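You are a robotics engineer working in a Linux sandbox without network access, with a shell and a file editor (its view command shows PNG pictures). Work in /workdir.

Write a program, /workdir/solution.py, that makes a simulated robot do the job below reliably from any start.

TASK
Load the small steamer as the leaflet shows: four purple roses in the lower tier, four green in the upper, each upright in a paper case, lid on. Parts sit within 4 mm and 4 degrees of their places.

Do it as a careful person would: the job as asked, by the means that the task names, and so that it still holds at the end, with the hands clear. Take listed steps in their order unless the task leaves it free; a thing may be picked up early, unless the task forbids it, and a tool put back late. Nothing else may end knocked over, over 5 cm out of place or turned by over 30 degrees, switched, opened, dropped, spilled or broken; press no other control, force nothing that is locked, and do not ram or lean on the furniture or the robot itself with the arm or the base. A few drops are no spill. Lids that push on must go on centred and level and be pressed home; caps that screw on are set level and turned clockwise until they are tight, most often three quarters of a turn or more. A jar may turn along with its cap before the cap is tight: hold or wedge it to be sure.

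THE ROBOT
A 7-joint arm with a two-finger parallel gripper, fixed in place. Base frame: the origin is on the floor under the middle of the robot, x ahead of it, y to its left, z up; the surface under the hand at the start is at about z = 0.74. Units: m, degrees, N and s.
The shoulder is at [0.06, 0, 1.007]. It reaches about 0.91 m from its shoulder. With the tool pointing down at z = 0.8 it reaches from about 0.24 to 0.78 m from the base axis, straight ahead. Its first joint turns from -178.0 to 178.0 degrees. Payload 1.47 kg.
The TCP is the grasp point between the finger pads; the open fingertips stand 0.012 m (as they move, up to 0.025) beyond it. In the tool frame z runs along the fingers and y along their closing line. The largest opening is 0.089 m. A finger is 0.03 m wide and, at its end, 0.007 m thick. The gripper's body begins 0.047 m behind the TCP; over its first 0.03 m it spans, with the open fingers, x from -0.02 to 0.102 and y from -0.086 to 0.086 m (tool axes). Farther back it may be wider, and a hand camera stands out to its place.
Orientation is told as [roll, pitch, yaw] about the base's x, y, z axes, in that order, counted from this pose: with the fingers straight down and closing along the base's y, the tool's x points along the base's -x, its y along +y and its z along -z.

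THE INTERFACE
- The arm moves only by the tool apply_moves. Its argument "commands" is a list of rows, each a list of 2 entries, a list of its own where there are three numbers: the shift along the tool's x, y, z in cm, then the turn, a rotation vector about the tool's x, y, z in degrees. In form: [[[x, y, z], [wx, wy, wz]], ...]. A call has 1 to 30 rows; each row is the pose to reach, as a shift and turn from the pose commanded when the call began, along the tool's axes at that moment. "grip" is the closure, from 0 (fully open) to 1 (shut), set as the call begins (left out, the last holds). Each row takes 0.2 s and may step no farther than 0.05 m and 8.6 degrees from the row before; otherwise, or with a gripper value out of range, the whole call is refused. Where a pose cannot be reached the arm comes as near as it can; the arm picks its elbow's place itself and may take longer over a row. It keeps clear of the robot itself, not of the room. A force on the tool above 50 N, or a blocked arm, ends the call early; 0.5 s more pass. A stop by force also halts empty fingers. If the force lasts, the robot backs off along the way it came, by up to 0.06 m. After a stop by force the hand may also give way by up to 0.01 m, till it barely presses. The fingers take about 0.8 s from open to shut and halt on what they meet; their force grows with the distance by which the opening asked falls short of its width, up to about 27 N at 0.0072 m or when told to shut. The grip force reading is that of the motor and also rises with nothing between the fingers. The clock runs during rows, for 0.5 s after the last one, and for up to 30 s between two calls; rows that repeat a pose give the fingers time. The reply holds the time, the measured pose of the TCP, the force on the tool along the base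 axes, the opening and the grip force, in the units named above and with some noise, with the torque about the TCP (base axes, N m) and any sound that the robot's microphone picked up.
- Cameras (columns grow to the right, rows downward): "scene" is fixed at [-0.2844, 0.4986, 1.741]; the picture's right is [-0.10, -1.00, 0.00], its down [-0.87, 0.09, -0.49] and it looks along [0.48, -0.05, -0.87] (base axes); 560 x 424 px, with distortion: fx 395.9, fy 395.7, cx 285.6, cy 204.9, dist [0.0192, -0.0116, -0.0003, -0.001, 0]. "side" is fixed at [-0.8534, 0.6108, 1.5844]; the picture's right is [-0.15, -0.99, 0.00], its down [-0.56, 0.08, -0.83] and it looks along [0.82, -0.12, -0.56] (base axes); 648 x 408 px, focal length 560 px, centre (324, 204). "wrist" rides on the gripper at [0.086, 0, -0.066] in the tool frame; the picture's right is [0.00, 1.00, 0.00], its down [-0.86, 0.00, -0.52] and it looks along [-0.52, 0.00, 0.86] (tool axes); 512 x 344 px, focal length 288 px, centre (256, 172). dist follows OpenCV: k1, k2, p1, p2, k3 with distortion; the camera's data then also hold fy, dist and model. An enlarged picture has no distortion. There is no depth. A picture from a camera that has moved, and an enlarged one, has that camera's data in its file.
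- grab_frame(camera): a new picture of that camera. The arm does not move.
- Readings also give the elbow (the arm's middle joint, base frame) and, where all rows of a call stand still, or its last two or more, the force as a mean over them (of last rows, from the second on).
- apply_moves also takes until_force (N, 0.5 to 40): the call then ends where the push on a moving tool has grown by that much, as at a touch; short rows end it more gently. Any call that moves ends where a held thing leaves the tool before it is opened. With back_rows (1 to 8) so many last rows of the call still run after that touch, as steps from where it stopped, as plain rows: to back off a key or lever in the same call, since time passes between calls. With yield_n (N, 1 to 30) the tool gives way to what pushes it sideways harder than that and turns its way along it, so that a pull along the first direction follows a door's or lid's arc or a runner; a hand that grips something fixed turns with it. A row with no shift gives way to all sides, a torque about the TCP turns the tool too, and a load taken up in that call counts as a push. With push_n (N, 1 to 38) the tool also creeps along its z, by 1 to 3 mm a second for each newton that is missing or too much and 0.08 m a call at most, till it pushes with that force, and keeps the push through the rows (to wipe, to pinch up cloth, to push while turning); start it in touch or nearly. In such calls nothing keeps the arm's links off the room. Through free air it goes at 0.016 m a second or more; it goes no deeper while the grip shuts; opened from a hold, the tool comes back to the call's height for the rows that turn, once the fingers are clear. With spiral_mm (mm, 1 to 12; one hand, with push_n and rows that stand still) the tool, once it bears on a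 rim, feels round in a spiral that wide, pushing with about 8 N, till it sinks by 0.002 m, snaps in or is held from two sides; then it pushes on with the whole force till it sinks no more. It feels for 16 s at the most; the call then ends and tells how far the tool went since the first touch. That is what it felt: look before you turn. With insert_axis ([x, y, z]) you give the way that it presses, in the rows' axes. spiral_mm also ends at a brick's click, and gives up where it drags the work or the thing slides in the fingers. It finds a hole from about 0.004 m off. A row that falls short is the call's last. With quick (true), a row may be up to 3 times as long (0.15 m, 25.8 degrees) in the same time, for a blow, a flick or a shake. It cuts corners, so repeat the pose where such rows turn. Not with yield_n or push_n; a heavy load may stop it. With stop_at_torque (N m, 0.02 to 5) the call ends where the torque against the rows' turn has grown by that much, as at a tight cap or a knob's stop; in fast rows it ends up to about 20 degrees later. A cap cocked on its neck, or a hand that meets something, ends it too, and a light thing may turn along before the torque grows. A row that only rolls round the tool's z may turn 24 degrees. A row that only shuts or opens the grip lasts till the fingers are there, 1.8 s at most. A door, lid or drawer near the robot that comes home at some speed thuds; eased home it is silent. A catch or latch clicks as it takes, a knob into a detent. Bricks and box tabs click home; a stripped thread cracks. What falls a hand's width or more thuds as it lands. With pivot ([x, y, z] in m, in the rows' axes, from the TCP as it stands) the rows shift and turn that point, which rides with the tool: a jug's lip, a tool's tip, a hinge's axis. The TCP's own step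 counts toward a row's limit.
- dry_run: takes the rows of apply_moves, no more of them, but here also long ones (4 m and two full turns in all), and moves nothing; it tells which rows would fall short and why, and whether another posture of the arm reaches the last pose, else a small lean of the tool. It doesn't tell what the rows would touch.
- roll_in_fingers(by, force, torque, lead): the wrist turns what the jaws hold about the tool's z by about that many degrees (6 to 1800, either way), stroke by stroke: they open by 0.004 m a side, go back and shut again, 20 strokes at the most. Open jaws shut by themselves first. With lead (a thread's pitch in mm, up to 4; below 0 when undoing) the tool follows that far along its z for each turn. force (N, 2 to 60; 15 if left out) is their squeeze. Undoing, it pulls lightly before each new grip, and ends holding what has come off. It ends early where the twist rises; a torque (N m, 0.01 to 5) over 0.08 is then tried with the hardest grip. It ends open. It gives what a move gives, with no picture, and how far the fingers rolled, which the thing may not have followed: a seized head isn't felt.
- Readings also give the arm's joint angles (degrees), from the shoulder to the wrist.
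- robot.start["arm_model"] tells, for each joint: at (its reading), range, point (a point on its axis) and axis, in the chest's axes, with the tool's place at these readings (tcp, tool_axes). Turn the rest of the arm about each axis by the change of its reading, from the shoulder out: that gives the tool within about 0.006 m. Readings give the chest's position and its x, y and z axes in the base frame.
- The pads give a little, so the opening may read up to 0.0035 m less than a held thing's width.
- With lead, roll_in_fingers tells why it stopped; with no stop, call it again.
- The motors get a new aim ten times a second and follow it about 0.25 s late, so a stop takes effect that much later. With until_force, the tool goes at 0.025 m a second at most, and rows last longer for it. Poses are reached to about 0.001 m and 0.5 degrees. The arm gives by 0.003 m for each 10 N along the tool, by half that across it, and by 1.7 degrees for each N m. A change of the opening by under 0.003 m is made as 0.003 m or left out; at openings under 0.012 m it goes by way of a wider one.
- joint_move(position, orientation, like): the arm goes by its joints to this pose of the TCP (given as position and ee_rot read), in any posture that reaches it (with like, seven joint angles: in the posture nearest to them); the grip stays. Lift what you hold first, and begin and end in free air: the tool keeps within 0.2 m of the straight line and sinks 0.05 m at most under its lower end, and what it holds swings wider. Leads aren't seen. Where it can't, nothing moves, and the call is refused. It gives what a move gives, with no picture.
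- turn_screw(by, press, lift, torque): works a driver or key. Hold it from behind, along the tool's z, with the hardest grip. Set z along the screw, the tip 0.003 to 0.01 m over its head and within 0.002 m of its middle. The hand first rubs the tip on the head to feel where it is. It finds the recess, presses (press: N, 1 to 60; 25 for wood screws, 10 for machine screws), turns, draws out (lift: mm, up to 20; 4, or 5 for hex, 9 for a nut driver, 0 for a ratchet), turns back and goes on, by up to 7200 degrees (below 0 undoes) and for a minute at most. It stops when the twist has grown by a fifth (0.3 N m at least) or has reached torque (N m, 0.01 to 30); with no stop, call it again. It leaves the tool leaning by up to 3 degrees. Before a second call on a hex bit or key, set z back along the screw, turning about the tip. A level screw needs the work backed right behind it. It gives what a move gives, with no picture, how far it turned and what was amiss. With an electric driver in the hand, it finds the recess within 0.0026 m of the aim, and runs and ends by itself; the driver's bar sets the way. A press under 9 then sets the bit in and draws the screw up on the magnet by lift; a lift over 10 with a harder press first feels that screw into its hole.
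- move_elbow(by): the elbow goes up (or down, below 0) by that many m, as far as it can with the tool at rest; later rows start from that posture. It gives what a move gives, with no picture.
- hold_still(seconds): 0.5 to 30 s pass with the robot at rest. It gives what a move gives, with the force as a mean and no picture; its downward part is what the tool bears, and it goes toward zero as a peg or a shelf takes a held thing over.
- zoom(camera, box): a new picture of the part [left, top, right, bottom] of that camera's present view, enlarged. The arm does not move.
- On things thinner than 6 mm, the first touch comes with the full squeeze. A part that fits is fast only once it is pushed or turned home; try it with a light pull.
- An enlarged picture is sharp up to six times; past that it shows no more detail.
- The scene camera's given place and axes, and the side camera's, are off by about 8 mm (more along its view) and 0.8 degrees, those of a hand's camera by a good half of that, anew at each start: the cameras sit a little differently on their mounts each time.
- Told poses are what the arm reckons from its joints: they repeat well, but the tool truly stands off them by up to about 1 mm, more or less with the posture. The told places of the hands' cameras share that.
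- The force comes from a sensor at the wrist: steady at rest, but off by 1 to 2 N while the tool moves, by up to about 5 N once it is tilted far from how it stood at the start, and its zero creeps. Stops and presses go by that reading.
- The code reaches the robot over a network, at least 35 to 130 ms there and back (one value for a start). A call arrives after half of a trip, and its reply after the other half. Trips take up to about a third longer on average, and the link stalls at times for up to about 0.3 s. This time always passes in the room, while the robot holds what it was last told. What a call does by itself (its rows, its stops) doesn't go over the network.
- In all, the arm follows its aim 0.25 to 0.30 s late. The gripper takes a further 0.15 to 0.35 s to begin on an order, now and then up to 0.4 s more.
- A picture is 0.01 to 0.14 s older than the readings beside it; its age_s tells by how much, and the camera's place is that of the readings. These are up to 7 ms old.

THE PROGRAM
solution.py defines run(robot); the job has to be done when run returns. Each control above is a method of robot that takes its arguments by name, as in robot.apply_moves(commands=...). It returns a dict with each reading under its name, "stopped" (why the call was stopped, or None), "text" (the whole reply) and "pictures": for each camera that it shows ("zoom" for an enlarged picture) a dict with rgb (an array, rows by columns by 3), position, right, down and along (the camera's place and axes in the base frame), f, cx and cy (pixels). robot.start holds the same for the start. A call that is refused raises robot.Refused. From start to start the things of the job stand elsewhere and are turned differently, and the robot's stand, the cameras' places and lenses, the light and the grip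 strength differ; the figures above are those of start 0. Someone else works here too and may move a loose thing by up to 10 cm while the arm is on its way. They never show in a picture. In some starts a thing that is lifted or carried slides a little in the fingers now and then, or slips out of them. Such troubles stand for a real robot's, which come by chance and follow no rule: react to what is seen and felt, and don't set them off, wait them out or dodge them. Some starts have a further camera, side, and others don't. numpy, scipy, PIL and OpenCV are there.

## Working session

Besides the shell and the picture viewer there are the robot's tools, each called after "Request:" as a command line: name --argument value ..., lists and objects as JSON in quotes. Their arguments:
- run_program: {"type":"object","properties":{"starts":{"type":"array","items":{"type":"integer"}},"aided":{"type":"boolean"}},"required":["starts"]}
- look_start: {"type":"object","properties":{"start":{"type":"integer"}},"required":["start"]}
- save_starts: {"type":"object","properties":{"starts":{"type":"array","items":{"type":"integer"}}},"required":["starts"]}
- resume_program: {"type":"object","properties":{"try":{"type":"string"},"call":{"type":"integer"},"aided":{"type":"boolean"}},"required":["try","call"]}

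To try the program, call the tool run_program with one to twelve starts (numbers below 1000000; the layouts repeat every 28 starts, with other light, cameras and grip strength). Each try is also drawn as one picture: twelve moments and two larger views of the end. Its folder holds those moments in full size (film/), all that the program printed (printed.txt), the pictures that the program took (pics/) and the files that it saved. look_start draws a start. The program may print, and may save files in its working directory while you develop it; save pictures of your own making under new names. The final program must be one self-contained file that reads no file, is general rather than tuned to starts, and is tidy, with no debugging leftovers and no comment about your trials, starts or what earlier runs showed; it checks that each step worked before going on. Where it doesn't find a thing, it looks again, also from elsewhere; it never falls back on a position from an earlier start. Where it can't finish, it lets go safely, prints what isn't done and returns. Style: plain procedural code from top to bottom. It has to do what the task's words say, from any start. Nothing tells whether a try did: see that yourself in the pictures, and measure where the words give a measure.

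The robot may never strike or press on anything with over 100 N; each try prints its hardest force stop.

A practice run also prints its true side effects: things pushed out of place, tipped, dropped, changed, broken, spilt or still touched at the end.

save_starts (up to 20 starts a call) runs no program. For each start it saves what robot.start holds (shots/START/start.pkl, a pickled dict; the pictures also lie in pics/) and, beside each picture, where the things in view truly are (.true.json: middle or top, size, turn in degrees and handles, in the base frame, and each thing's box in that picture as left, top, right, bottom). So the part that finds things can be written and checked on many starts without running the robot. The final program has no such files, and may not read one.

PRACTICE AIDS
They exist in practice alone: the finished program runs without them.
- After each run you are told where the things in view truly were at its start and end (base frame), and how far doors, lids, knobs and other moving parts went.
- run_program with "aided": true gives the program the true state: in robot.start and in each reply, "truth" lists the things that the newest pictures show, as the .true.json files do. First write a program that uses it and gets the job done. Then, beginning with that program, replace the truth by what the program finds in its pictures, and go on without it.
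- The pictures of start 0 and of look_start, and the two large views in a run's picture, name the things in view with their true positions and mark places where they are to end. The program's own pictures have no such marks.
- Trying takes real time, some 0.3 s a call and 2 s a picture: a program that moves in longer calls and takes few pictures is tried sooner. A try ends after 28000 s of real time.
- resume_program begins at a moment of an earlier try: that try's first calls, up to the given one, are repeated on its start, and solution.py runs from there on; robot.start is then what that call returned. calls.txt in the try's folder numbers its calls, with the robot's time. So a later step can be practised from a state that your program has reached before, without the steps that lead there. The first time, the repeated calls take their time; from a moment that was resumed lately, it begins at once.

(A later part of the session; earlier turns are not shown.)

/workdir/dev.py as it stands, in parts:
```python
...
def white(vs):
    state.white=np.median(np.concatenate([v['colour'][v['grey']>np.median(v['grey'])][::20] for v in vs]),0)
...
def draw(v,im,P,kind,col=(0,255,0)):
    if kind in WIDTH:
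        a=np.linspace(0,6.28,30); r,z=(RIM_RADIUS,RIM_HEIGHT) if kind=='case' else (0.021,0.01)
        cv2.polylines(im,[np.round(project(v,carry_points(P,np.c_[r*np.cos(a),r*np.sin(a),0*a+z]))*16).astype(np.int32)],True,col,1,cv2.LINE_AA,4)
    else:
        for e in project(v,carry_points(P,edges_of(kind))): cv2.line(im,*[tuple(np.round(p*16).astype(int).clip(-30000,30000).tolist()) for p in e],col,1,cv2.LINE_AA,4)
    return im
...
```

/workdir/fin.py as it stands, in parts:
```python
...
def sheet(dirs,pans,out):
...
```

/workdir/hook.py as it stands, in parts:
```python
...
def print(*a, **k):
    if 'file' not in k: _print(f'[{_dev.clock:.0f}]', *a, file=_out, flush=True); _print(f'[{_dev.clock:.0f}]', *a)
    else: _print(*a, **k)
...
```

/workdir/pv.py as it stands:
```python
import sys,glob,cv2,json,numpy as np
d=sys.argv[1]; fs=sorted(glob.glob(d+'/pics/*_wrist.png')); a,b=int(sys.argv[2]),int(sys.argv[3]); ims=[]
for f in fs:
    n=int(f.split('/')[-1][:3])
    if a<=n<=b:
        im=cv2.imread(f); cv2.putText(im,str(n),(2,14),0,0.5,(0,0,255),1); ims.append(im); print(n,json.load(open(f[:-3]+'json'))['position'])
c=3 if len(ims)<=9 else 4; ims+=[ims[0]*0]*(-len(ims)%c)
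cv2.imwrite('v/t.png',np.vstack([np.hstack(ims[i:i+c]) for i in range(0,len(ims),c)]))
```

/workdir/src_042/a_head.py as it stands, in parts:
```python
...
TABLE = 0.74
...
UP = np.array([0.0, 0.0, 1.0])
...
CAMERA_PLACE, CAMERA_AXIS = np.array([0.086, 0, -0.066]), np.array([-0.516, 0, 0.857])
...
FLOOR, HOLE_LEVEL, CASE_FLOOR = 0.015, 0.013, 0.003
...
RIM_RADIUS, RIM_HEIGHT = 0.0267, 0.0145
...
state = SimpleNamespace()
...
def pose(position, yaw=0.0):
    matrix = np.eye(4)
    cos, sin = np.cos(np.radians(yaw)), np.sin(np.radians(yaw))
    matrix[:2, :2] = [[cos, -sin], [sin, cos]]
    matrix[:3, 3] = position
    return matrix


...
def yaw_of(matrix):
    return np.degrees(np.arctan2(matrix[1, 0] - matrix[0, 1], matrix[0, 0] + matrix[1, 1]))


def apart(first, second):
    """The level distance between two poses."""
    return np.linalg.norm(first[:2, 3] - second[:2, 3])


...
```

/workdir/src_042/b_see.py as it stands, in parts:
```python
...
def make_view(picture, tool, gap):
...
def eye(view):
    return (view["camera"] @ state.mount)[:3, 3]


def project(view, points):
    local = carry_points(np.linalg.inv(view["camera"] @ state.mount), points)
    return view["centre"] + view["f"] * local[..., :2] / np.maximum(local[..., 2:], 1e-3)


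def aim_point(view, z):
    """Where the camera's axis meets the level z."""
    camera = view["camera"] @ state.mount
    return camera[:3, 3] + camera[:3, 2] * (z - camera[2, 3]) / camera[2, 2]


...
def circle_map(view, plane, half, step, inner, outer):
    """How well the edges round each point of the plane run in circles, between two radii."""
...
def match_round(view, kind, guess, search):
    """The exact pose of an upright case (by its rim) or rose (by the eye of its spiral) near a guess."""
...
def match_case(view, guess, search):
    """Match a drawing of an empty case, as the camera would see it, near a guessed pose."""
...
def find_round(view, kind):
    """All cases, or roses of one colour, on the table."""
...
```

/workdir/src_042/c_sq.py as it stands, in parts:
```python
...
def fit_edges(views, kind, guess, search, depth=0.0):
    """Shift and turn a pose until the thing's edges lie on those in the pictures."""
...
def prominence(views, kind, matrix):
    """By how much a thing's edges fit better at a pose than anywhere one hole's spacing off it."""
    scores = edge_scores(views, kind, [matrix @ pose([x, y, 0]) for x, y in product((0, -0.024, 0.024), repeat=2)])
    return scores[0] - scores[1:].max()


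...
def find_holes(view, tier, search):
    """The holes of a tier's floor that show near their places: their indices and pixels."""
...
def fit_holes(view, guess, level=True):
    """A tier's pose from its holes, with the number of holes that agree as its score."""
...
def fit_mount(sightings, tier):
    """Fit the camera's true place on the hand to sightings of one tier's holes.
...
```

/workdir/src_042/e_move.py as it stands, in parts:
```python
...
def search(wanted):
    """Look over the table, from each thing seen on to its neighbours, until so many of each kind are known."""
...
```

View /workdir/runs/044_start107/film.png

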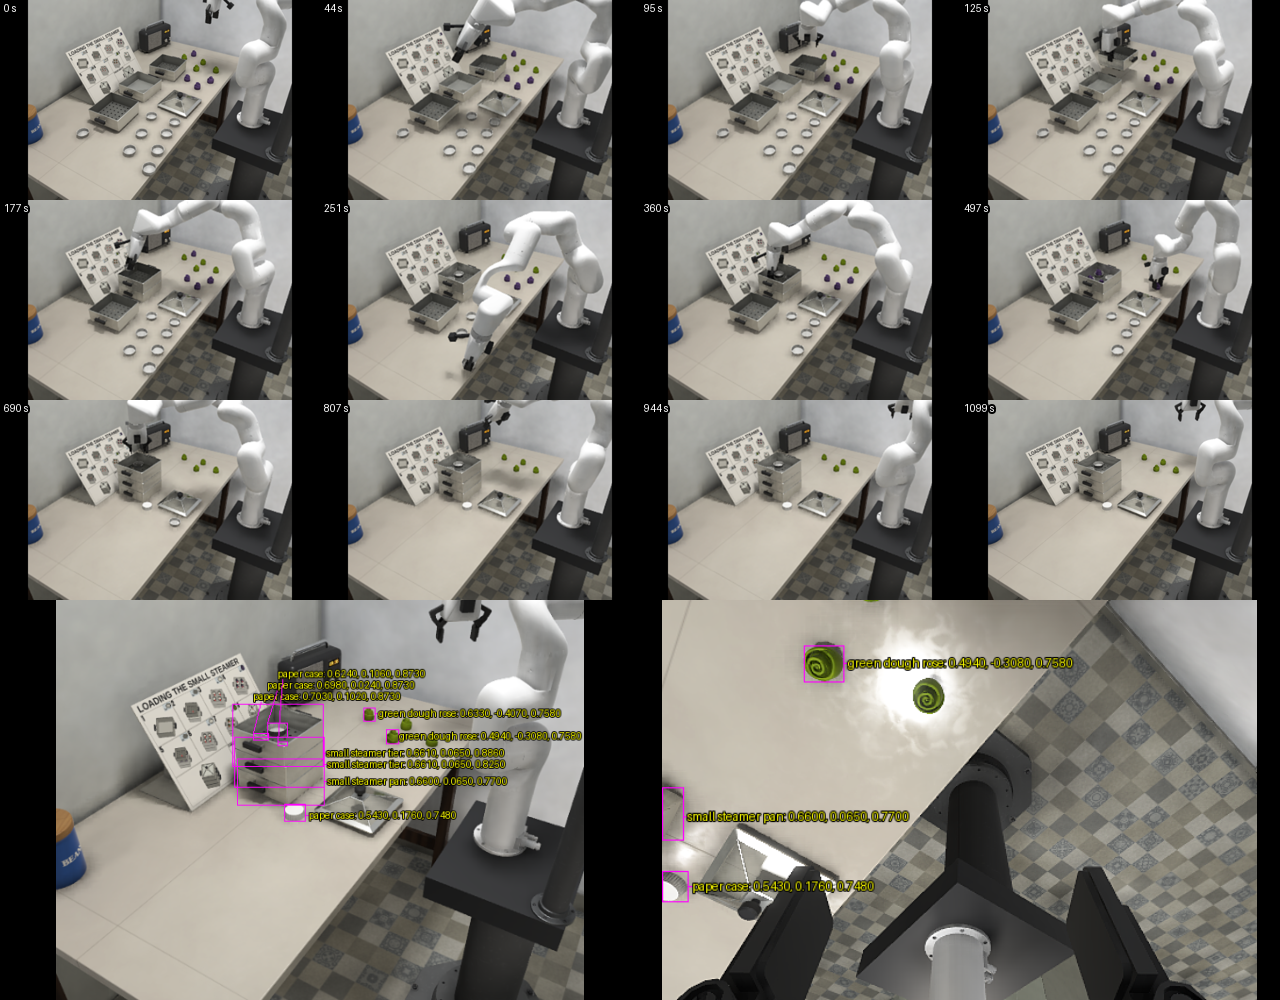

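View /workdir/runs/044_start111/film.png

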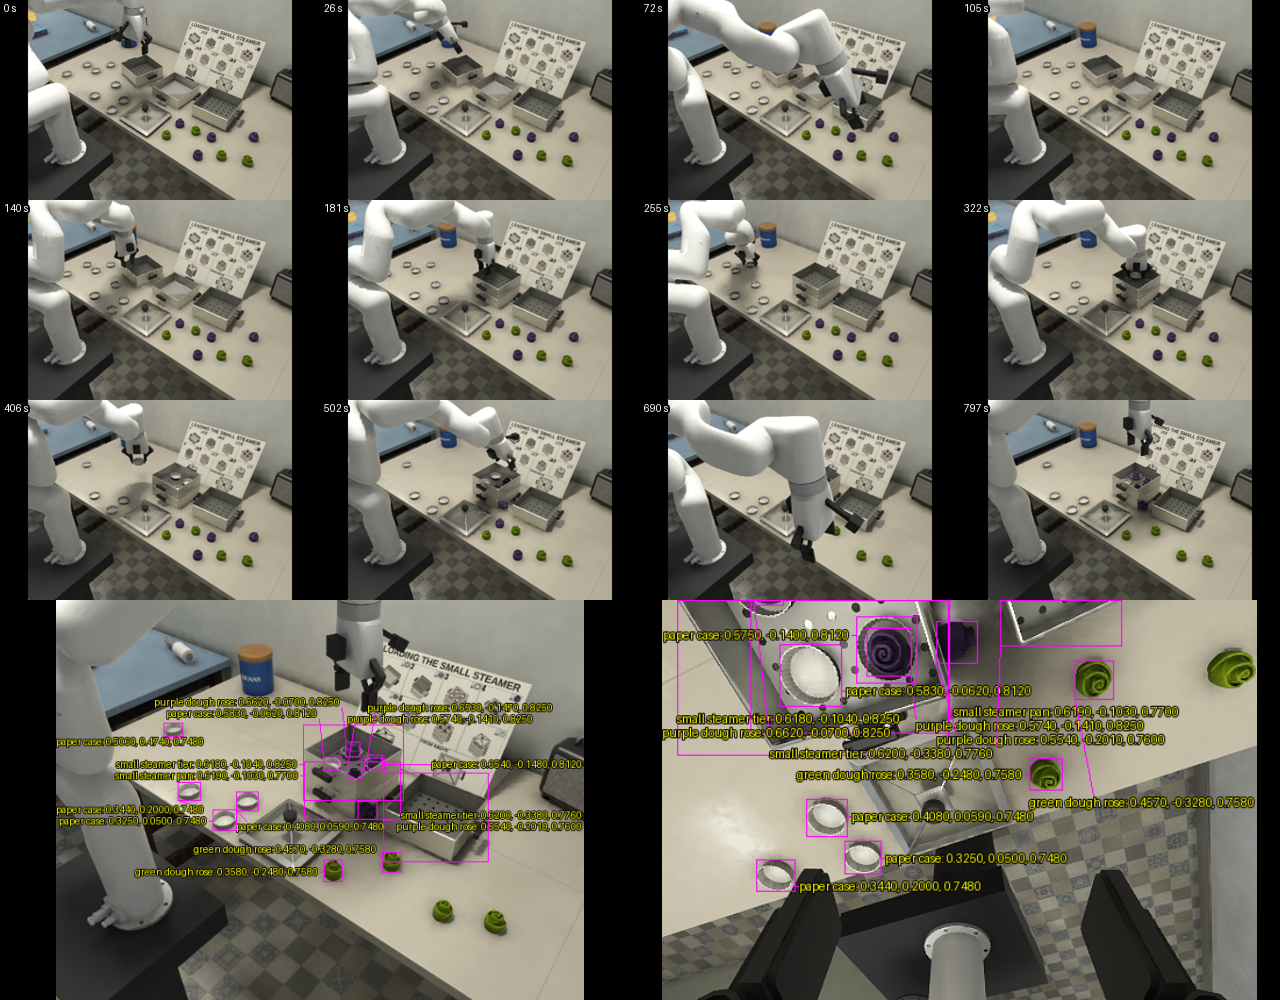

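```bash
cd /workdir && python pv.py runs/044_start111 403 440 | tr '\n' ' '; cp v/t.png v/t111.png; cat x3.py | head -60; echo ......; cat x4.py | head -60
```

```text
403 [0.2314, -0.5433, 1.1526] 405 [0.4073, -0.453, 1.1528] 407 [0.54, -0.3057, 1.1523] 409 [0.6023, -0.2215, 0.9905] 411 [0.5986, -0.221, 1.038] 413 [0.6536, -0.1118, 1.0232] 415 [0.5316, -0.1774, 0.989] 428 [0.6537, -0.1114, 1.0227] 430 [0.6015, -0.2234, 0.9903] 432 [0.5974, -0.2208, 1.0384] 434 [0.6533, -0.1103, 1.0232] 436 [0.6019, -0.2239, 0.9897] 438 [0.5992, -0.2205, 1.0378] 440 [0.6532, -0.1118, 1.0235] 

def tip_over(rose, yaw, upside=False):
    """test mischief: lay a rose on its side"""
    rose["slope"] = 0; P = rose["pose"][:3, 3]; best = (np.inf,)
    for h in range(-150, 151, 15):
        grip = hand_pose(UP * 0.014, 0, 45) @ pose([0, 0, 0.001 - fingertip(0.042)]); R = pose(P, bearing(P) + h)
        best = min(best, (strain(R @ grip, 0.054, others(rose)) + h * 1e-6, R), key=lambda b: b[0])
    if best[0] == np.inf: return False
    R = best[1]; opts = []
    for h in range(-150, 151, 15):
        tool = hand_pose(P + UP * 0.022, bearing(P) + h, -30) @ pose([0, 0, 0.001 - fingertip(0.042)])
        if strain(tool, 0.054, others(rose)) < 6: opts.append(tool)
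    if not opts: return False
    rose["pose"] = R; travel(shifted(R @ grip, UP * 0.045), 0.054); grasp(rose, R @ grip, grip); move(shifted(state.tool, UP * 0.03))
    put_down(opts[yaw % len(opts)]); return True

_set_round = set_round
def set_round(tool):
    k = "case" if state.held["kind"] == "case" else "rose"; _dev.count[k] += 1
    if (k, _dev.count[k]) in _dev.todo:
        d = np.array([*_dev.rng.uniform(-0.03, 0.03, 2), 0]); print("MISCHIEF drop", k, _mm(d))
        travel(raised(shifted(tool, d), safe_level())); set_gap(LOOSE[state.held["kind"]] + 0.004); set_gap(CLOSED[state.held["kind"]]); check_hold()
    _set_round(tool)
def run(robot):
    vars(state).update(robot=robot, mount=np.eye(4), held=None, things=[], stack=[], inside=[], seen=[], shades=[], doubts=[], tried=[])
    note(robot.start); _dev.rng = rng = np.random.default_rng(int(np.asarray(robot.start["pictures"]["wrist"]["rgb"]).sum())); _dev.count = dict(case=0, rose=0); _dev.todo = []
    take_posture(); persist(calibrate); persist(search, ALL_THINGS); persist(stack_lower_tier)
    mode = MODE(rng); print("MODE", mode)
    if mode == "A": _dev.todo = [("case", 2), ("case", 4)]
    if mode == "B": _dev.todo = [("rose", 1), ("rose", 4)]
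    if mode == "D":
        roses = sorted(known("purple"), key=lambda t: radius(t["pose"][:3, 3]))
        for rose in roses[:2]:
            try:
                if tip_over(rose, rng.integers(50)): look_again(state.things[-1])
            except Trouble as e: print("mischief failed", e); state.held = None; take_posture()
        case = min(known("case"), key=lambda t: radius(t["pose"][:3, 3])); spot = case["pose"] @ pose(UP * 0.0031)
        plan = plan_round(roses[2:3], spot); take_round(*plan[:3]); put_down(plan[3]); look_again(state.things[-1])
    print("RESULT", persist(fill, "purple")); persist(inspect); take_posture()
MODE = lambda rng: "ABD"[rng.integers(3)]
......


_seat_square = seat_square
def seat_square(seat):
    k = len(state.stack); todo = _dev.todo.pop(k, None)
    if todo: print("MISCHIEF", k, todo)
    if todo == "off":
        a = _dev.rng.uniform(0, 6.28); d = 0.008 * np.array([np.cos(a), np.sin(a), 0])
        thing = {"kind": state.held["kind"], "pose": seat, "score": 0.0}
        travel(shifted(seat, UP * 0.03) @ np.linalg.inv(state.held["grasp"])); measure_in_hand()
        lower(shifted(seat, d) @ np.linalg.inv(state.held["grasp"]), 3); state.things.append(thing); release()
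        if _dev.rng.random() < 0.5: raise lost(thing, "test")
        return thing
    if todo == "drop":
        travel(shifted(seat, UP * 0.03) @ np.linalg.inv(state.held["grasp"])); measure_in_hand()
        move(shifted(state.tool, np.array([*_dev.rng.uniform(-0.006, 0.006, 2), 0.0 if _dev.rng.random() < 0.4 else 0.01]))); set_gap(LOOSE[state.held["kind"]]); set_gap(0); check_hold()
    return _seat_square(seat)
_grasp = grasp
def grasp(thing, tool, grip):
    if _dev.todo.get(len(state.stack)) == "shallow":
        _dev.todo.pop(len(state.stack)); print("MISCHIEF shallow"); tool = shifted(tool, UP * _dev.rng.uniform(0.022, 0.026))
    _grasp(thing, tool, grip)
def push():
    top = state.stack[-1]; pan = state.stack[0]["pose"]; best = None
    for yaw in (90, 270):
        P = pan @ pose([0, 0, 0], yaw)
        for h in (0, 90, 180, 270):
            a, b = (within_reach(P @ hand_pose([x, 0.02, 0.045], h + 0.1)) for x in (0.15, 0.075))
            c = strain(a, 0.0, []) + strain(b, 0.0, []) + radius(a[:3, 3]) * 0 + (0 if h in (0,) else 100)
            if best is None or c < best[0]: best = (c, a, b)
    print("MISCHIEF push", best[0]); travel(best[1], 0.0); move(best[2]); move(best[1]); rise()
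def run(robot):
    vars(state).update(robot=robot, mount=np.eye(4), held=None, things=[], stack=[], inside=[], seen=[], shades=[], doubts=[], tried=[])
    note(robot.start); _dev.rng = rng = np.random.default_rng(int(np.asarray(robot.start["pictures"]["wrist"]["rgb"]).sum())); _dev.todo = {}
    take_posture(); persist(calibrate); persist(search, ALL_THINGS)
    _dev.todo = {1: rng.choice(["off", "drop", "shallow"]), 2: rng.choice(["off", "drop", "shallow"]), 3: rng.choice(["off", "drop"])}
    print("TODO", list(map(str, _dev.todo.values())))
    ok = persist(cover, "tier")
    if ok and rng.random() < 0.5: push()
    print("RESULT", ok and persist(cover, "tier") and persist(cover, "lid")); persist(take_posture)
```

View /workdir/v/t111.png

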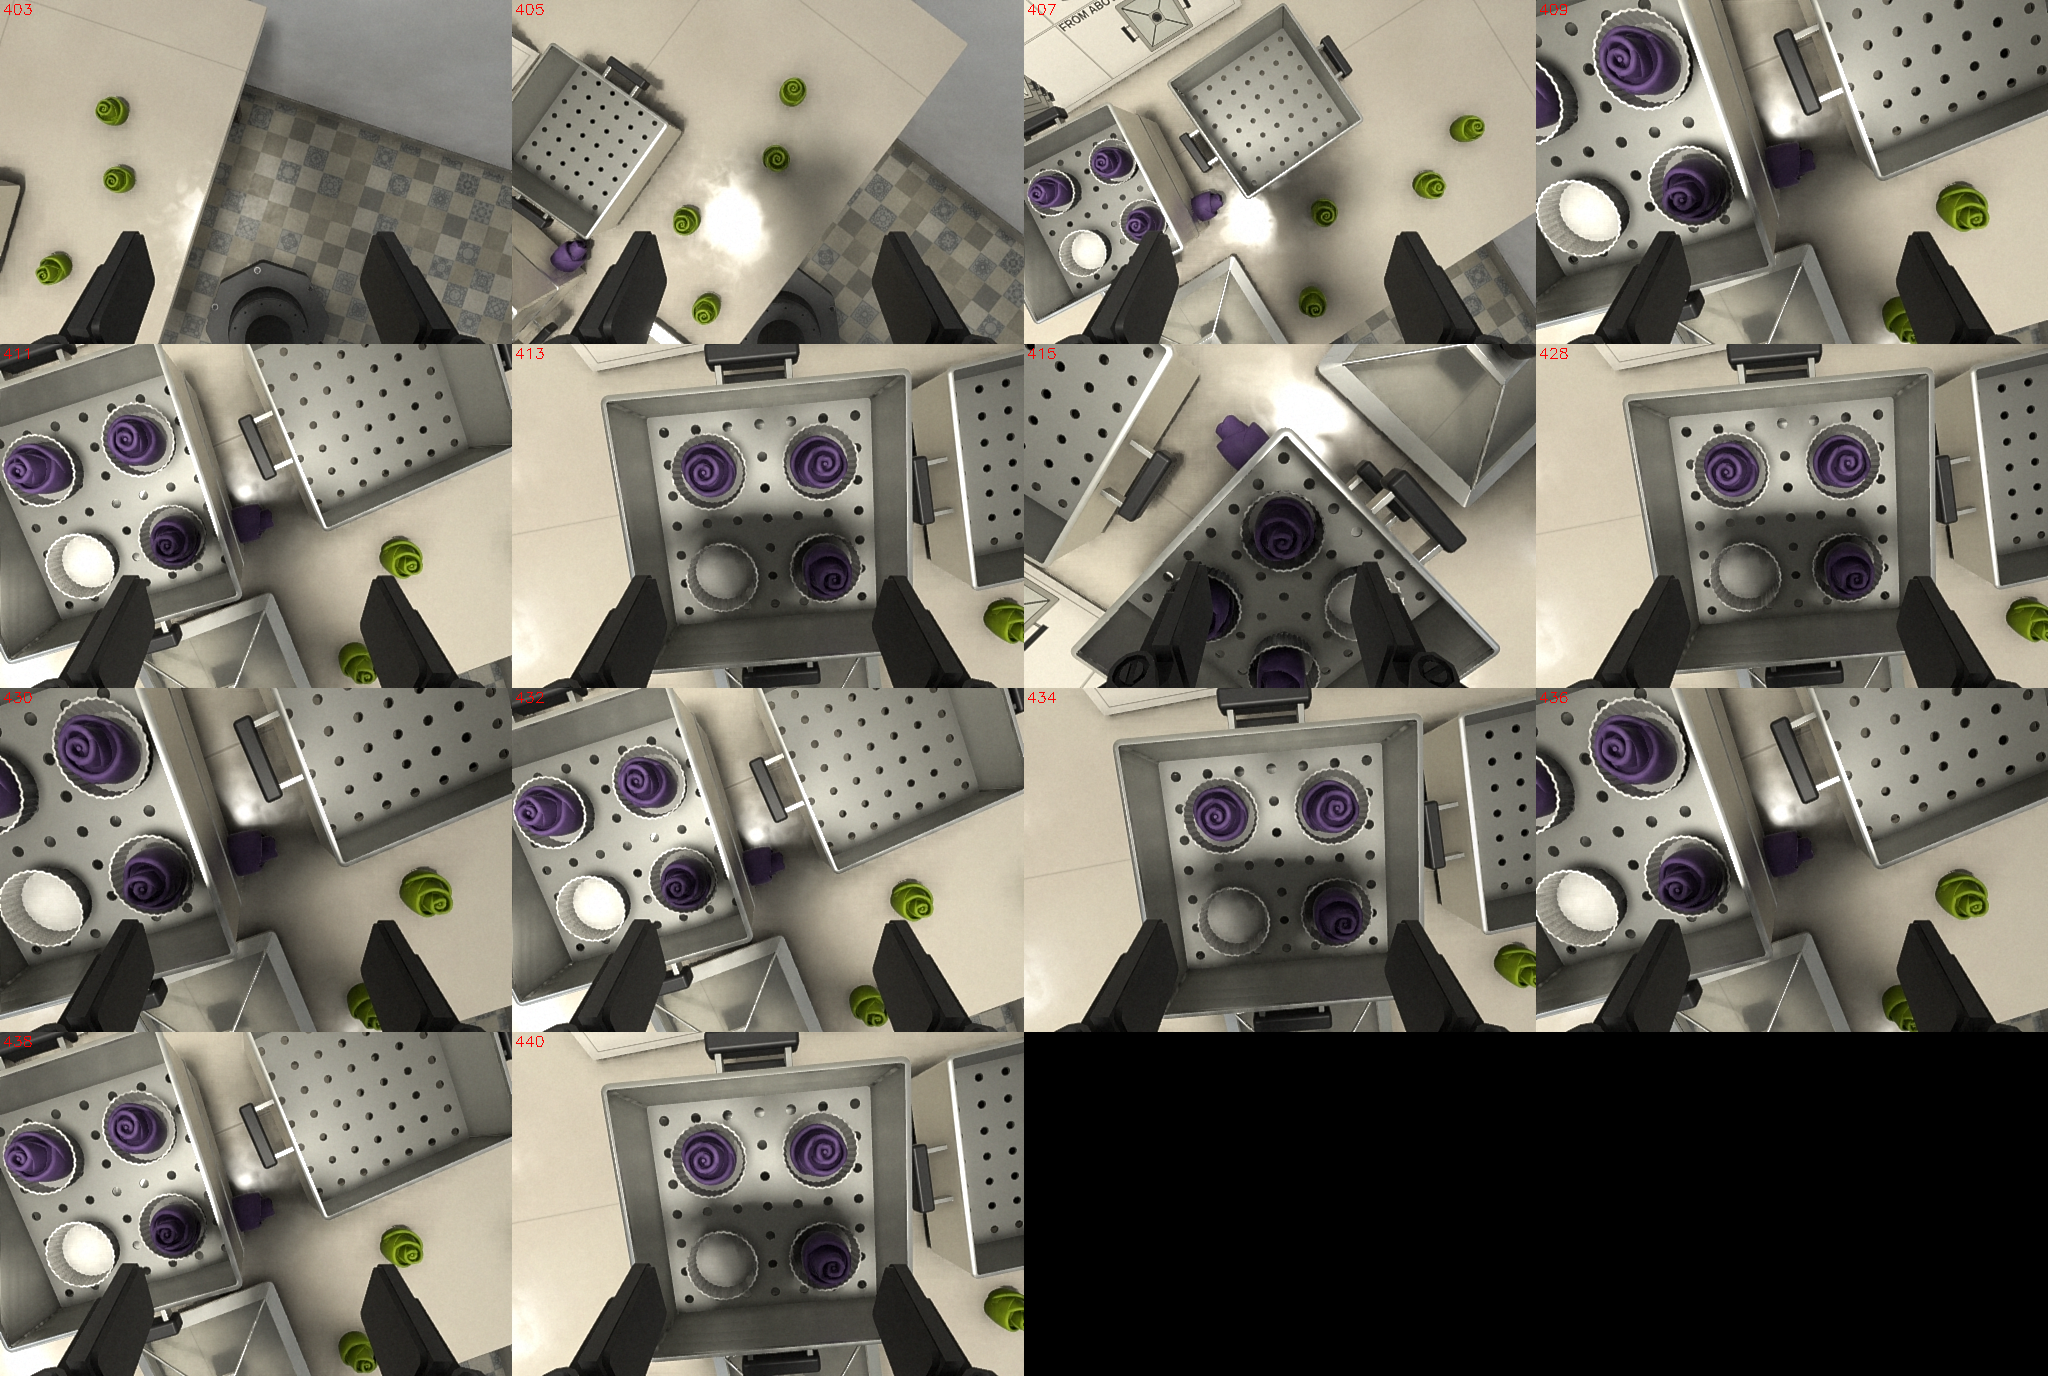

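```bash
cd /workdir && ls runs | sed 's/_start.*//' | uniq -c | tr '\n' ' '; echo; cat > x8.py <<'E'
import glob,re,pickle,numpy as np
from dev import *
n=0
for d in sorted(glob.glob('runs/03[1-58]*')+glob.glob('runs/041*')+glob.glob('runs/02[5-9]*')):
    try: L=open(d+'/log.txt').read().splitlines()
    except FileNotFoundError: continue
    if any('MISCHIEF' in l or 'MODE' in l for l in L): continue
    for i,l in enumerate(L):
        if re.search(r'(case|rose) is not in the hand',l):
            prev=[x for x in L[max(0,i-6):i] if ' p [' in x][-1]
            print(d[5:],l[:40],'|',prev.split(' ')[1][-45:], re.search(r'p \[.*?\] \[.*?\]',prev).group(0), prev.split(']')[-1][:60])
E
python x8.py
```

```text
      1 003       1 004       1 005       1 006       1 007       1 008       6 009       3 010       1 011       2 012       2 013       3 014       3 015       3 016       3 017       1 018       3 019       3 020       3 021       3 022       6 023       6 024       6 025       2 026      12 027       3 028       8 029      12 030       1 031       1 032       1 033       2 034       1 035      10 036       3 037      10 038      10 039       8 040      12 041      12 042       8 043       8 044 
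025_start19 [341] Setback: the paper case is not in  | fill/do_next_chore/bring/take_round/move p [ 48. -54.] [532. 799.]   
025_start19 [367] Setback: the paper case is not in  | fill/do_next_chore/bring/take_round/move p [ 40. -43.] [583. 785.]  stopped in row 4: the held thing left the tool; the command
025_start21 [579] Setback: the paper case is not in  | fill/do_next_chore/bring/take_round/move p [ 65. -97.] [445. 798.]  stopped in row 6: the held thing left the tool; the command
025_start21 [606] Setback: the paper case is not in  | fill/do_next_chore/bring/take_round/move p [ 65. -97.] [446. 799.]  stopped in row 6: the held thing left the tool; the command
025_start21 [884] Setback: the green rose is not in  | fill/do_next_chore/bring/take_round/move p [2. 0.] [405. 803.]   
025_start24 [797] Setback: the green rose is not in  | o_next_chore/bring/set_round/travel/rise/move p [ -2. -36.] [526. 981.]  stopped in row 15: the held thing left the tool; the comman
025_start25 [559] Setback: the paper case is not in  | ill/do_next_chore/bring/set_round/travel/move p [ 37. -37.] [670. 977.]  stopped in row 17: the held thing left the tool; the comman
025_start25 [787] Setback: the green rose is not in  | o_next_chore/bring/set_round/travel/rise/move p [-2. -0.] [718. 872.]  stopped in row 7: the held thing left the tool; the command
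025_start8 [554] Setback: the purple rose is not in | recover/put_down/travel/move p [21. -9.] [526. 918.]  stopped in row 14: the held thing left the tool; the comman
027_start29 [284] Setback: the paper case is not in  | ill/do_next_chore/bring/set_round/travel/move p [17. 33.] [656. 917.]  stopped in row 16: the held thing left the tool; the comman
027_start30 [208] Setback: the paper case is not in  | fill/do_next_chore/bring/take_round/move p [ 86. -25.] [691. 800.]   
027_start30 [373] Setback: the purple rose is not in | fill/do_next_chore/bring/take_round/move p [4. 6.] [771. 802.]  stopped in row 6: the held thing left the tool; the command
027_start30 [829] Setback: the paper case is not in  | o_next_chore/bring/set_round/travel/rise/move p [65. 49.] [447. 912.]  stopped in row 9: the held thing left the tool; the command
027_start34 [613] Setback: the paper case is not in  | o_next_chore/bring/set_round/travel/rise/move p [81. 79.] [403. 938.]  stopped in row 10: the held thing left the tool; the comman
027_start34 [828] Setback: the green rose is not in  | fill/do_next_chore/bring/take_round/move p [1. 0.] [571. 803.]   
027_start35 [364] Setback: the purple rose is not in | fill/do_next_chore/bring/take_round/move p [-10.   0.] [663. 803.]  stopped in row 7: the held thing left the tool; the command
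028_start3 [133] the purple rose is not in the hand | tip_over/put_down/travel/move p [-14. -88.] [511. 878.]  stopped in row 14: the held thing left the tool; the comman
038_start68 [389] Setback: the purple rose is not in | ill/do_next_chore/bring/set_round/travel/move p [-18.  27.] [682. 919.]  stopped in row 13: the held thing left the tool; the comman
038_start72 [358] Setback: the purple rose is not in | ill/do_next_chore/bring/set_round/travel/move p [-5. 21.] [678. 918.]  stopped in row 15: the held thing left the tool; the comman
038_start73 [159] Setback: the paper case is not in  | fill/do_next_chore/bring/take_round/move p [79.  0.] [826. 801.]   
041_start76 [564] Setback: the purple rose is not in | fill/do_next_chore/bring/take_round/move p [-14.  84.] [373. 802.]   
041_start76 [1081] Setback: the green rose is not in | ill/do_next_chore/bring/set_round/travel/move p [  2. -12.] [545. 979.]   
041_start81 [251] Setback: the paper case is not in  | fill/do_next_chore/bring/take_round/move p [75. 49.] [559. 800.]   
041_start81 [1030] Setback: the green rose is not in | o_next_chore/bring/set_round/travel/rise/move p [17. 79.] [410. 974.]  stopped in row 13: the held thing left the tool; the comman
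041_start82 [814] Setback: the paper case is not in  | fill/do_next_chore/bring/take_round/move p [ 73. -73.] [430. 799.]   
041_start83 [199] Setback: the paper case is not in  | fill/do_next_chore/bring/take_round/move p [46. 12.] [642. 800.]   
041_start84 [510] Setback: the purple rose is not in | ill/do_next_chore/bring/set_round/travel/move p [36. 19.] [533. 918.]  stopped in row 8: the held thing left the tool; the command
041_start85 [676] Setback: the paper case is not in  | o_next_chore/bring/set_round/travel/rise/move p [23. 67.] [492. 882.]  stopped in row 7: the held thing left the tool; the command
```

```bash
cd /workdir && cat > dr.py <<'E'
import sys,glob,json,cv2,numpy as np
# pictures taken by look_again (aimed at the table from 0.3 m) in clean runs
ims=[]
for d in sys.argv[1:]:
    for f in sorted(glob.glob(d+'/pics/*_wrist.png'))[25:]:
        j=json.load(open(f[:-3]+'json')); p=np.array(j['position'])+0.3*np.array(j['along'])
        if abs(p[2]-0.74)<0.004: print(d,f[-13:-10],p.round(3))
E
grep -c . runs/044_start113/calls.txt; python - <<'E'
import glob,json,numpy as np
for f in sorted(glob.glob('/workdir/runs/043_start101/pics/*_wrist.png'))[-34:]:
    j=json.load(open(f[:-3]+'json')); print(f[-13:-10],np.round(j['position'],3),end=' | ')
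E
```

```text
511
553 [0.524 0.252 0.884] | 561 [0.527 0.25  0.841] | 563 [0.527 0.25  0.87 ] | 566 [0.531 0.568 1.047] | 573 [0.532 0.504 1.087] | 575 [0.533 0.505 1.087] | 577 [0.407 0.33  1.063] | 580 [0.376 0.358 1.062] | 583 [0.433 0.38  0.95 ] | 593 [0.579 0.559 1.098] | 601 [0.561 0.504 1.203] | 603 [0.531 0.532 1.203] | 605 [0.577 0.557 1.123] | 615 [0.582 0.559 1.098] | 622 [0.562 0.506 1.203] | 624 [0.533 0.534 1.203] | 627 [0.584 0.562 1.131] | 635 [0.582 0.56  1.098] | 643 [0.562 0.506 1.203] | 645 [0.532 0.534 1.202] | 647 [0.578 0.555 1.122] | 658 [0.582 0.561 1.098] | 666 [0.562 0.509 1.202] | 669 [0.533 0.534 1.203] | 671 [0.564 0.51  1.206] | 673 [0.534 0.539 1.206] | 675 [0.581 0.564 1.128] | 685 [0.58  0.558 1.097] | 693 [0.561 0.505 1.202] | 695 [0.532 0.533 1.203] | 697 [0.579 0.557 1.122] | 706 [0.581 0.56  1.098] | 715 [0.562 0.506 1.203] | 717 [0.532 0.534 1.202] | 
```

```bash
cd /workdir && cat > rp.py <<'E'
from dev import *
CAM=np.eye(4); CAM[:3,:3]=np.transpose([[0,1,0],[-0.857,0,-0.516],[-0.516,0,0.857]]); CAM[:3,3]=CAMERA_PLACE
def P(d,n,gap=0.089):
    j=json.load(open(f'{d}/pics/{n:03d}_wrist.json')); j['rgb']=cv2.imread(f'{d}/pics/{n:03d}_wrist.png')[:,:,::-1]
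    c=pose(j['position']); c[:3,:3]=np.transpose([j['right'],j['down'],j['along']])
    v=make_view(j,c@np.linalg.inv(CAM),gap); v.update(rgb=np.ascontiguousarray(j['rgb']),name=f'{n:03d}.png',where=''); return v
def nums(d): return [int(f[-13:-10]) for f in sorted(glob.glob(d+'/pics/*_wrist.png'))]
def calib(d,tier,ns):
    state.mount=np.eye(4); s=[]
    for n in ns:
        v=P(d,n); seen=fit_holes(v,fit_edges([v],'tier',tier,0.015)['pose'],level=False)
        if seen['score']>=20: s.append((v,*find_holes(v,seen['pose'],0.003))); tier,e=fit_mount(s,tier)
    return tier,e,len(s)
E
cat > x8.py <<'E'
from rp import *
d='runs/043_start101'; N=nums(d); print(N[:12])
state.mount=np.eye(4)
for n in N[1:10]: print(n,aim_point(P(d,n),TABLE+FLOOR))
E
python x8.py
```

```text
[0, 5, 7, 10, 12, 15, 17, 20, 22, 25, 27, 30]
5 [0.31 0.51 0.76]
7 [0.33 0.68 0.76]
10 [0.33 0.68 0.76]
12 [0.33 0.67 0.76]
15 [0.33 0.68 0.76]
17 [0.33 0.67 0.76]
20 [0.33 0.68 0.76]
22 [0.28 0.53 0.76]
25 [0.08 0.57 0.76]
```

```bash
cd /workdir && cat > x8.py <<'E'
from rp import *
np.set_printoptions(precision=4)
d='runs/043_start101'
print(calib(d,pose([0.327,0.674,0.74],-45),[7,10,12,15,17,20]))
seat=pose([0.530,0.5025,0.74+0.0495+0.0615*2],-42); ims=[]
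for a,b in((601,603),(622,624),(643,645),(666,669),(671,673),(693,695),(715,717)):
    vs=[P(d,a),P(d,b)]; s=fit_edges(vs,'lid',seat,0.008,0.012)
    print(a,((s['pose']-seat)[:3,3]*1000).round(1),round(yaw_of(s['pose']),1),round(s['score'],2),round(prominence(vs,'lid',s['pose']),2))
    for v in vs[:1]: ims.append(cv2.resize(draw(v,pic(v),s['pose'],'lid')[20:320,106:406],None,fx=1.6,fy=1.6))
sheet(ims,4)
E
python x8.py
```

```text
(array([[ 0.7079,  0.7063,  0.    ,  0.3279],
       [-0.7063,  0.7079,  0.    ,  0.6749],
       [ 0.    ,  0.    ,  1.    ,  0.74  ],
       [ 0.    ,  0.    ,  0.    ,  1.    ]]), np.float64(0.29242354646866175), 6)
601 [-0.4 -0.4 -1.2] -41.2 0.38 0.15
622 [6.8 4.9 4. ] -41.8 0.39 0.14
643 [ 0.2 -1.2 -1.2] -42.0 0.4 0.17
666 [6.9 7.1 4.2] -41.8 0.36 0.13
671 [5.8 6.8 6.6] -41.2 0.39 0.14
693 [ 0.3 -1.5  0.9] -41.4 0.41 0.18
715 [2.3 2.5 0.9] -41.7 0.41 0.16
```

View /workdir/v/t.png

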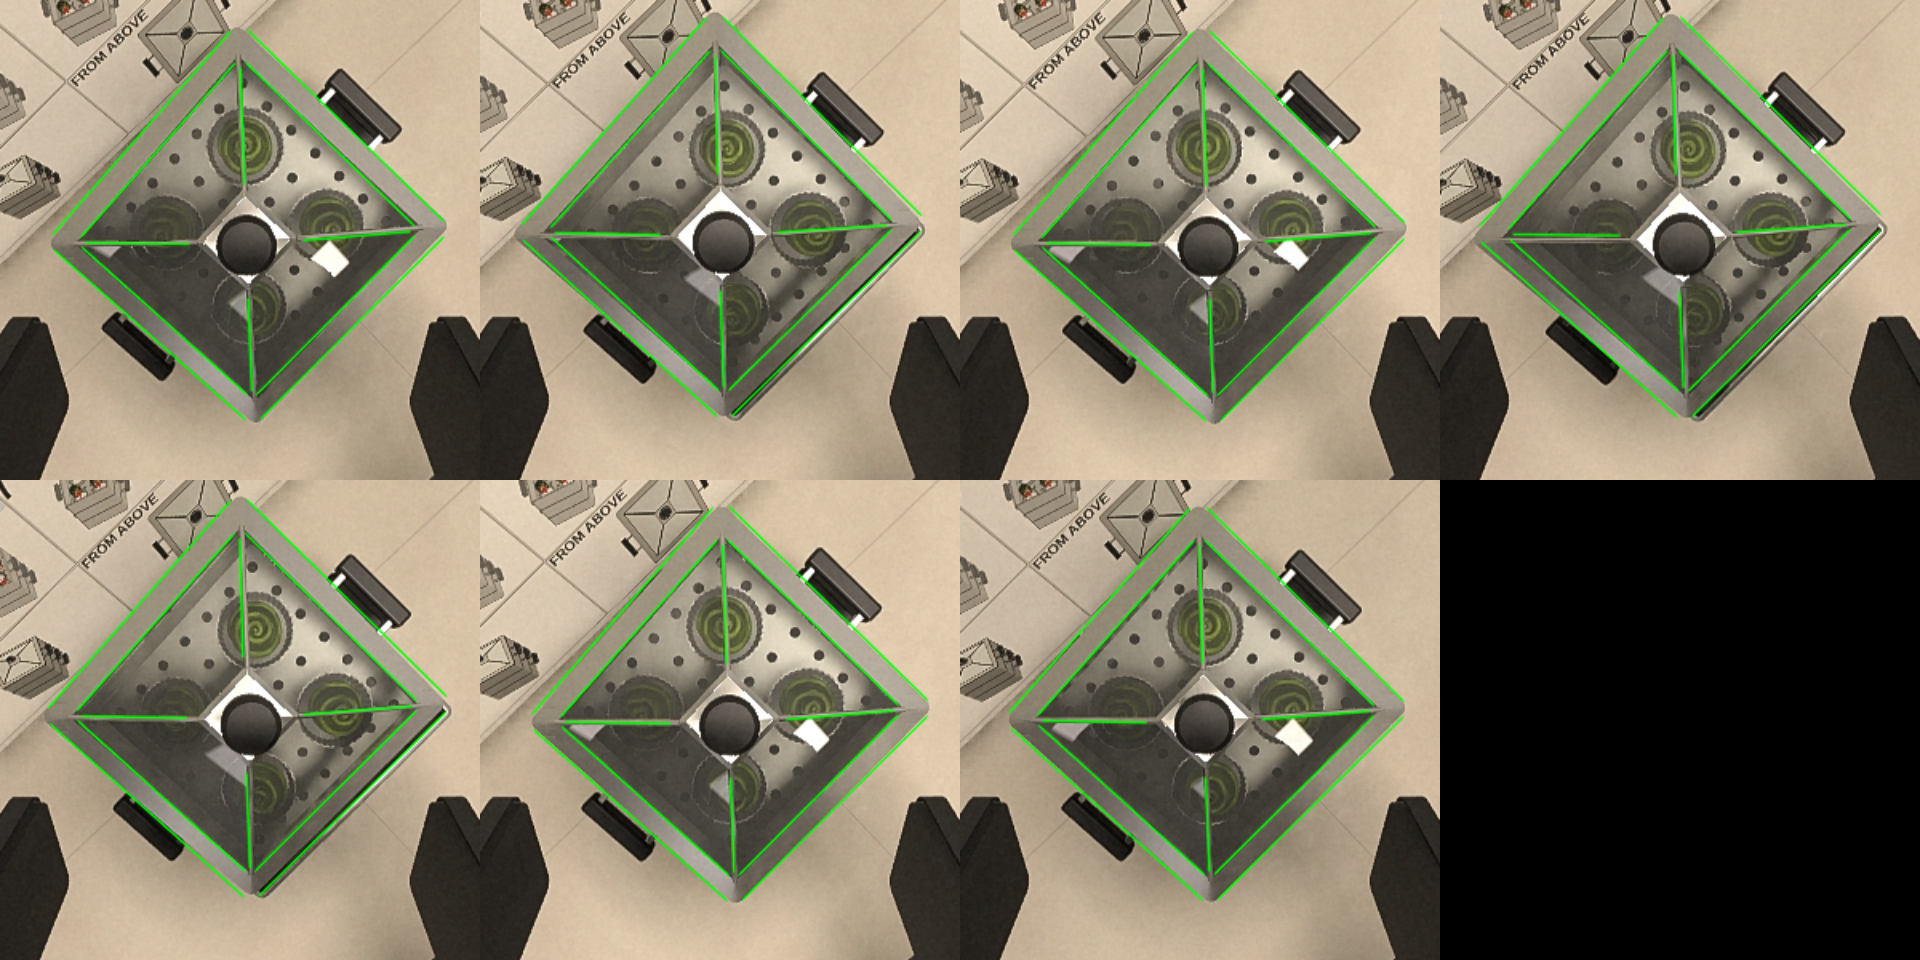

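```bash
cd /workdir && for d in runs/038* runs/041*; do echo -n "${d:5} "; grep "seated .* lid" $d/log.txt | sed 's/.*seated//; s/ lid//; s/  */ /g; s/\[ /[/g' | tr '\n' '|'; echo; done; echo; for d in runs/040*; do echo -n "${d:5} "; grep "seated .* lid" $d/log.txt | sed 's/.*seated//; s/ lid//; s/  */ /g; s/\[ /[/g;s/\[[^[]*\] from pan//' | tr '\n' '|'; echo; done
```

```text
038_start62 
038_start64 
038_start66 
038_start68 
038_start70 
038_start71 
038_start72 
038_start73 
038_start74 
038_start75 
041_start66  True [-0.5 -0.8 0. ] [0. 0. 0.56] from pan [0.4 -0.8]|
041_start74  True [0.4 -1. 0. ] [0. 0. -0.16] from pan [1.2 -0.7]|
041_start76  True [0.6 0.9 0. ] [0. 0. -0.56] from pan [1. 0.8]|
041_start77  True [0.5 -1. 0. ] [0. 0. -0.05] from pan [1.8 0. ]|
041_start78  True [0.8 -0.9 0. ] [0. 0. 1.08] from pan [1.2 -1.3]|
041_start79  True [-0.6 -0.9 0. ] [0. 0. -0.49] from pan [1.3 0.2]|
041_start80  True [0.1 0.1 0. ] [0. 0. 0.22] from pan [-0.1 0.5]|
041_start81  True [0.6 1.4 0. ] [0. 0. 0.06] from pan [-0.6 1.8]|
041_start82  True [0.8 0.1 0. ] [0. 0. 0.16] from pan [1.4 0.9]|
041_start83  True [0.5 -0.3 0. ] [0. 0. 0.47] from pan [0.8 -0.2]|
041_start84  True [-0.8 1.1 0. ] [0. 0. 0.06] from pan [0.8 1.2]| True [0.2 1.3 0. ] [0. 0. 0.52] from pan [1.6 -0.1]|
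041_start85  True [1. 0.1 0. ] [0. 0. 0.2] from pan [-0.1 1.3]|

040_start11  True [-0.1 -0.4 0. ]  [2.3 1.5]| True [-1.5 0. 0. ]  [-0.3 -0.8]| True [0.9 0.9 0. ]  [1.3 1.9]|
040_start12  True [-7.1 -0.6 0. ]  [-6.7 -1.3]| True [0.5 -0.8 0. ]  [4.5 -0.3]| True [-0.6 1.8 0. ]  [1.1 2.3]|
040_start13  True [0.9 2.5 0. ]  [-7.4 8.6]| True [-0.1 -0.1 0. ]  [-0.5 0.7]|
040_start14 
040_start2 
040_start7 
040_start74  True [0.5 -0.4 0. ]  [8.2 -5.8]| False [1.8 -2.6 8.7]  [3.4 0.1]| True [-1.5 -4.4 -8.7]  [5.4 -4.1]| True [-0.1 1.6 0. ]  [-1. 1.6]|
040_start9 
```

```bash
cd /workdir && cat > x8.py <<'E'
from rp import *
d='runs/044_start107'; N=nums(d); state.mount=np.eye(4)
print(calib(d,pose([0.633,-0.189,0.74],-87),N[2:8])[1:],calib(d,pose([0.631,0.324,0.74],92),N[2:8])[1:])
for t in (pose([0.633,-0.189,0.74],-87),pose([0.631,0.324,0.74],92)):
    if calib(d,t,N[2:8])[2]>=4: break
vs=[P(d,n) for n in N if 498<=n<=560]; white(vs); ims=[]
for v in vs:
    f=find_round(v,'case'); print(v['name'],[(t['pose'][:2,3].round(3).tolist(),round(float(t['score']),2)) for t in f])
    im=pic(v)
    for t in f: draw(v,im,t['pose'],'case')
    if f: ims.append(im)
sheet(ims[:9],3)
E
python x8.py
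```

```text
(np.float64(0.058733737578158696), 2) (np.float64(0.13442753935986218), 5)
498.png []
500.png []
502.png []
504.png []
506.png []
509.png []
512.png []
515.png []
517.png []
519.png []
523.png []
525.png [([0.869, -0.562], 0.35)]
527.png []
529.png []
531.png [([0.63, 0.218], 0.34)]
534.png []
537.png []
539.png []
541.png []
543.png []
545.png []
547.png []
550.png []
552.png []
555.png []
557.png []
560.png [([0.617, 0.209], 0.33)]
```

View /workdir/v/t.png

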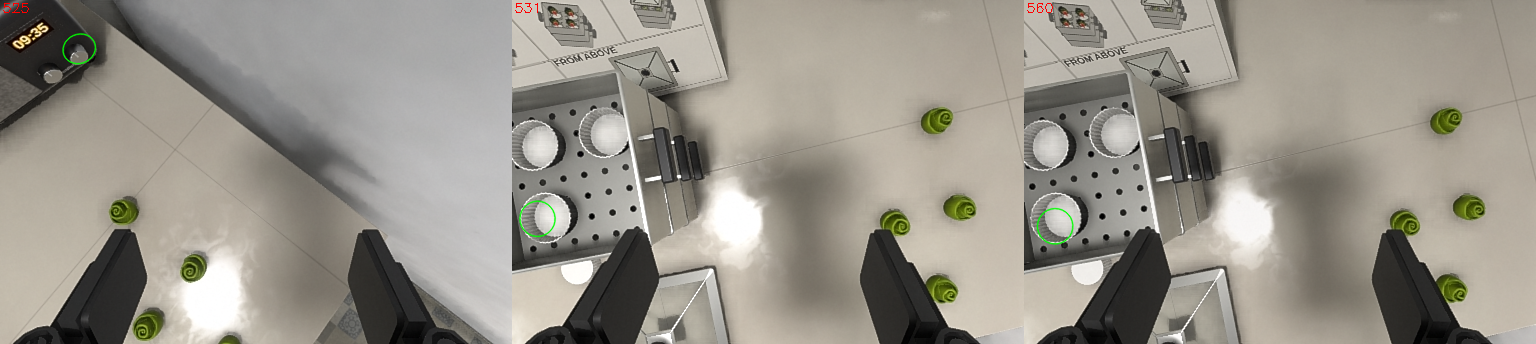

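```bash
cd /workdir && cat > x8.py <<'E'
from rp import *
d='runs/044_start107'; N=nums(d); state.mount=np.eye(4)
calib(d,pose([0.631,0.324,0.74],92),N[2:8])
vs=[P(d,n) for n in N if 395<=n<=608]; white(vs); ims=[]; C=pose([0.543,0.176,0.74])
for v in vs:
    p=project(v,C[:3,3]+UP*0.01)
    if 10<p[0]<502 and 10<p[1]<334:
        f=[t for t in find_round(v,'case') if apart(t['pose'],C)<0.02]; m=match_round(v,'case',C,0.008)
        pl=pose(C[:3,3]+UP*RIM_HEIGHT); ro=circle_map(v,pl,0.01,0.002,0.0195,0.0285).max(); mc=match_case(v,C,0.008)['score']
        print(v['name'],len(f),'rim %.2f round %.2f draw %.2f'%(m['score'],ro,mc),end=' | ')
        im=cv2.copyMakeBorder(pic(v),60,60,60,60,0); x,y=p.astype(int)+60; c=cv2.resize(im[y-60:y+60,x-60:x+60],None,fx=1.7,fy=1.7); cv2.putText(c,v['name'][:3]+(' found' if f else ''),(2,14),0,0.5,(0,0,255),1); ims.append(c)
sheet(ims,8)
E
python x8.py
```

```text
400.png 0 rim 0.17 round 0.15 draw 0.38 | 402.png 0 rim 0.14 round 0.45 draw 0.11 | 404.png 0 rim 0.28 round 0.53 draw 0.18 | 406.png 0 rim 0.18 round 0.44 draw 0.00 | 408.png 0 rim 0.21 round 0.59 draw 0.12 | 413.png 0 rim 0.33 round 0.26 draw 0.00 | 426.png 0 rim 0.23 round 0.14 draw 0.35 | 428.png 0 rim 0.17 round 0.45 draw 0.09 | 430.png 0 rim 0.27 round 0.54 draw 0.18 | 432.png 0 rim 0.16 round 0.42 draw 0.00 | 434.png 0 rim 0.19 round 0.59 draw 0.10 | 440.png 0 rim 0.27 round 0.23 draw 0.00 | 444.png 0 rim 0.12 round 0.78 draw 0.37 | 447.png 0 rim 0.21 round 0.76 draw 0.56 | 449.png 0 rim 0.23 round 0.16 draw 0.39 | 451.png 0 rim 0.14 round 0.43 draw 0.10 | 453.png 0 rim 0.25 round 0.54 draw 0.18 | 455.png 0 rim 0.19 round 0.15 draw 0.37 | 457.png 0 rim 0.18 round 0.46 draw 0.12 | 459.png 0 rim 0.26 round 0.56 draw 0.22 | 461.png 0 rim 0.20 round 0.49 draw 0.42 | 464.png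 0 rim 0.20 round 0.63 draw 0.05 | 471.png 0 rim 0.30 round 0.23 draw 0.00 | 484.png 0 rim 0.23 round 0.15 draw 0.34 | 486.png 0 rim 0.17 round 0.45 draw 0.09 | 488.png 0 rim 0.31 round 0.23 draw 0.00 | 498.png 0 rim 0.26 round 0.57 draw 0.21 | 500.png 0 rim 0.20 round 0.16 draw 0.37 | 502.png 0 rim 0.17 round 0.43 draw 0.11 | 504.png 0 rim 0.27 round 0.55 draw 0.19 | 506.png 0 rim 0.17 round 0.42 draw 0.00 | 509.png 0 rim 0.17 round 0.61 draw 0.08 | 515.png 0 rim 0.34 round 0.23 draw 0.00 | 527.png 0 rim 0.24 round 0.11 draw 0.34 | 529.png 0 rim 0.18 round 0.43 draw 0.10 | 531.png 0 rim 0.24 round 0.22 draw 0.00 | 534.png 0 rim 0.09 round 0.78 draw 0.35 | 537.png 0 rim 0.17 round 0.77 draw 0.55 | 539.png 0 rim 0.20 round 0.18 draw 0.39 | 541.png 0 rim 0.16 round 0.46 draw 0.11 | 543.png 0 rim 0.24 round 0.57 draw 0.23 | 545.png 0 rim 0.22 round 0.16 draw 0.37 | 547.png 0 rim 0.19 round 0.46 draw 0.11 | 550.png 0 rim 0.25 round 0.57 draw 0.22 | 552.png 0 rim 0.19 round 0.46 draw 0.00 | 555.png 0 rim 0.19 round 0.63 draw 0.10 | 560.png 0 rim 0.29 round 0.24 draw 0.00 | 572.png 0 rim 0.23 round 0.14 draw 0.29 | 574.png 0 rim 0.17 round 0.45 draw 0.09 | 576.png 0 rim 0.31 round 0.22 draw 0.00 | 583.png 0 rim 0.14 round 0.79 draw 0.58 | 585.png 0 rim 0.24 round 0.15 draw 0.37 | 587.png 0 rim 0.17 round 0.45 draw 0.10 | 589.png 0 rim 0.26 round 0.59 draw 0.22 | 592.png 0 rim 0.16 round 0.43 draw 0.00 | 594.png 0 rim 0.20 round 0.57 draw 0.13 | 599.png 0 rim 0.30 round 0.22 draw 0.00 | 
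```

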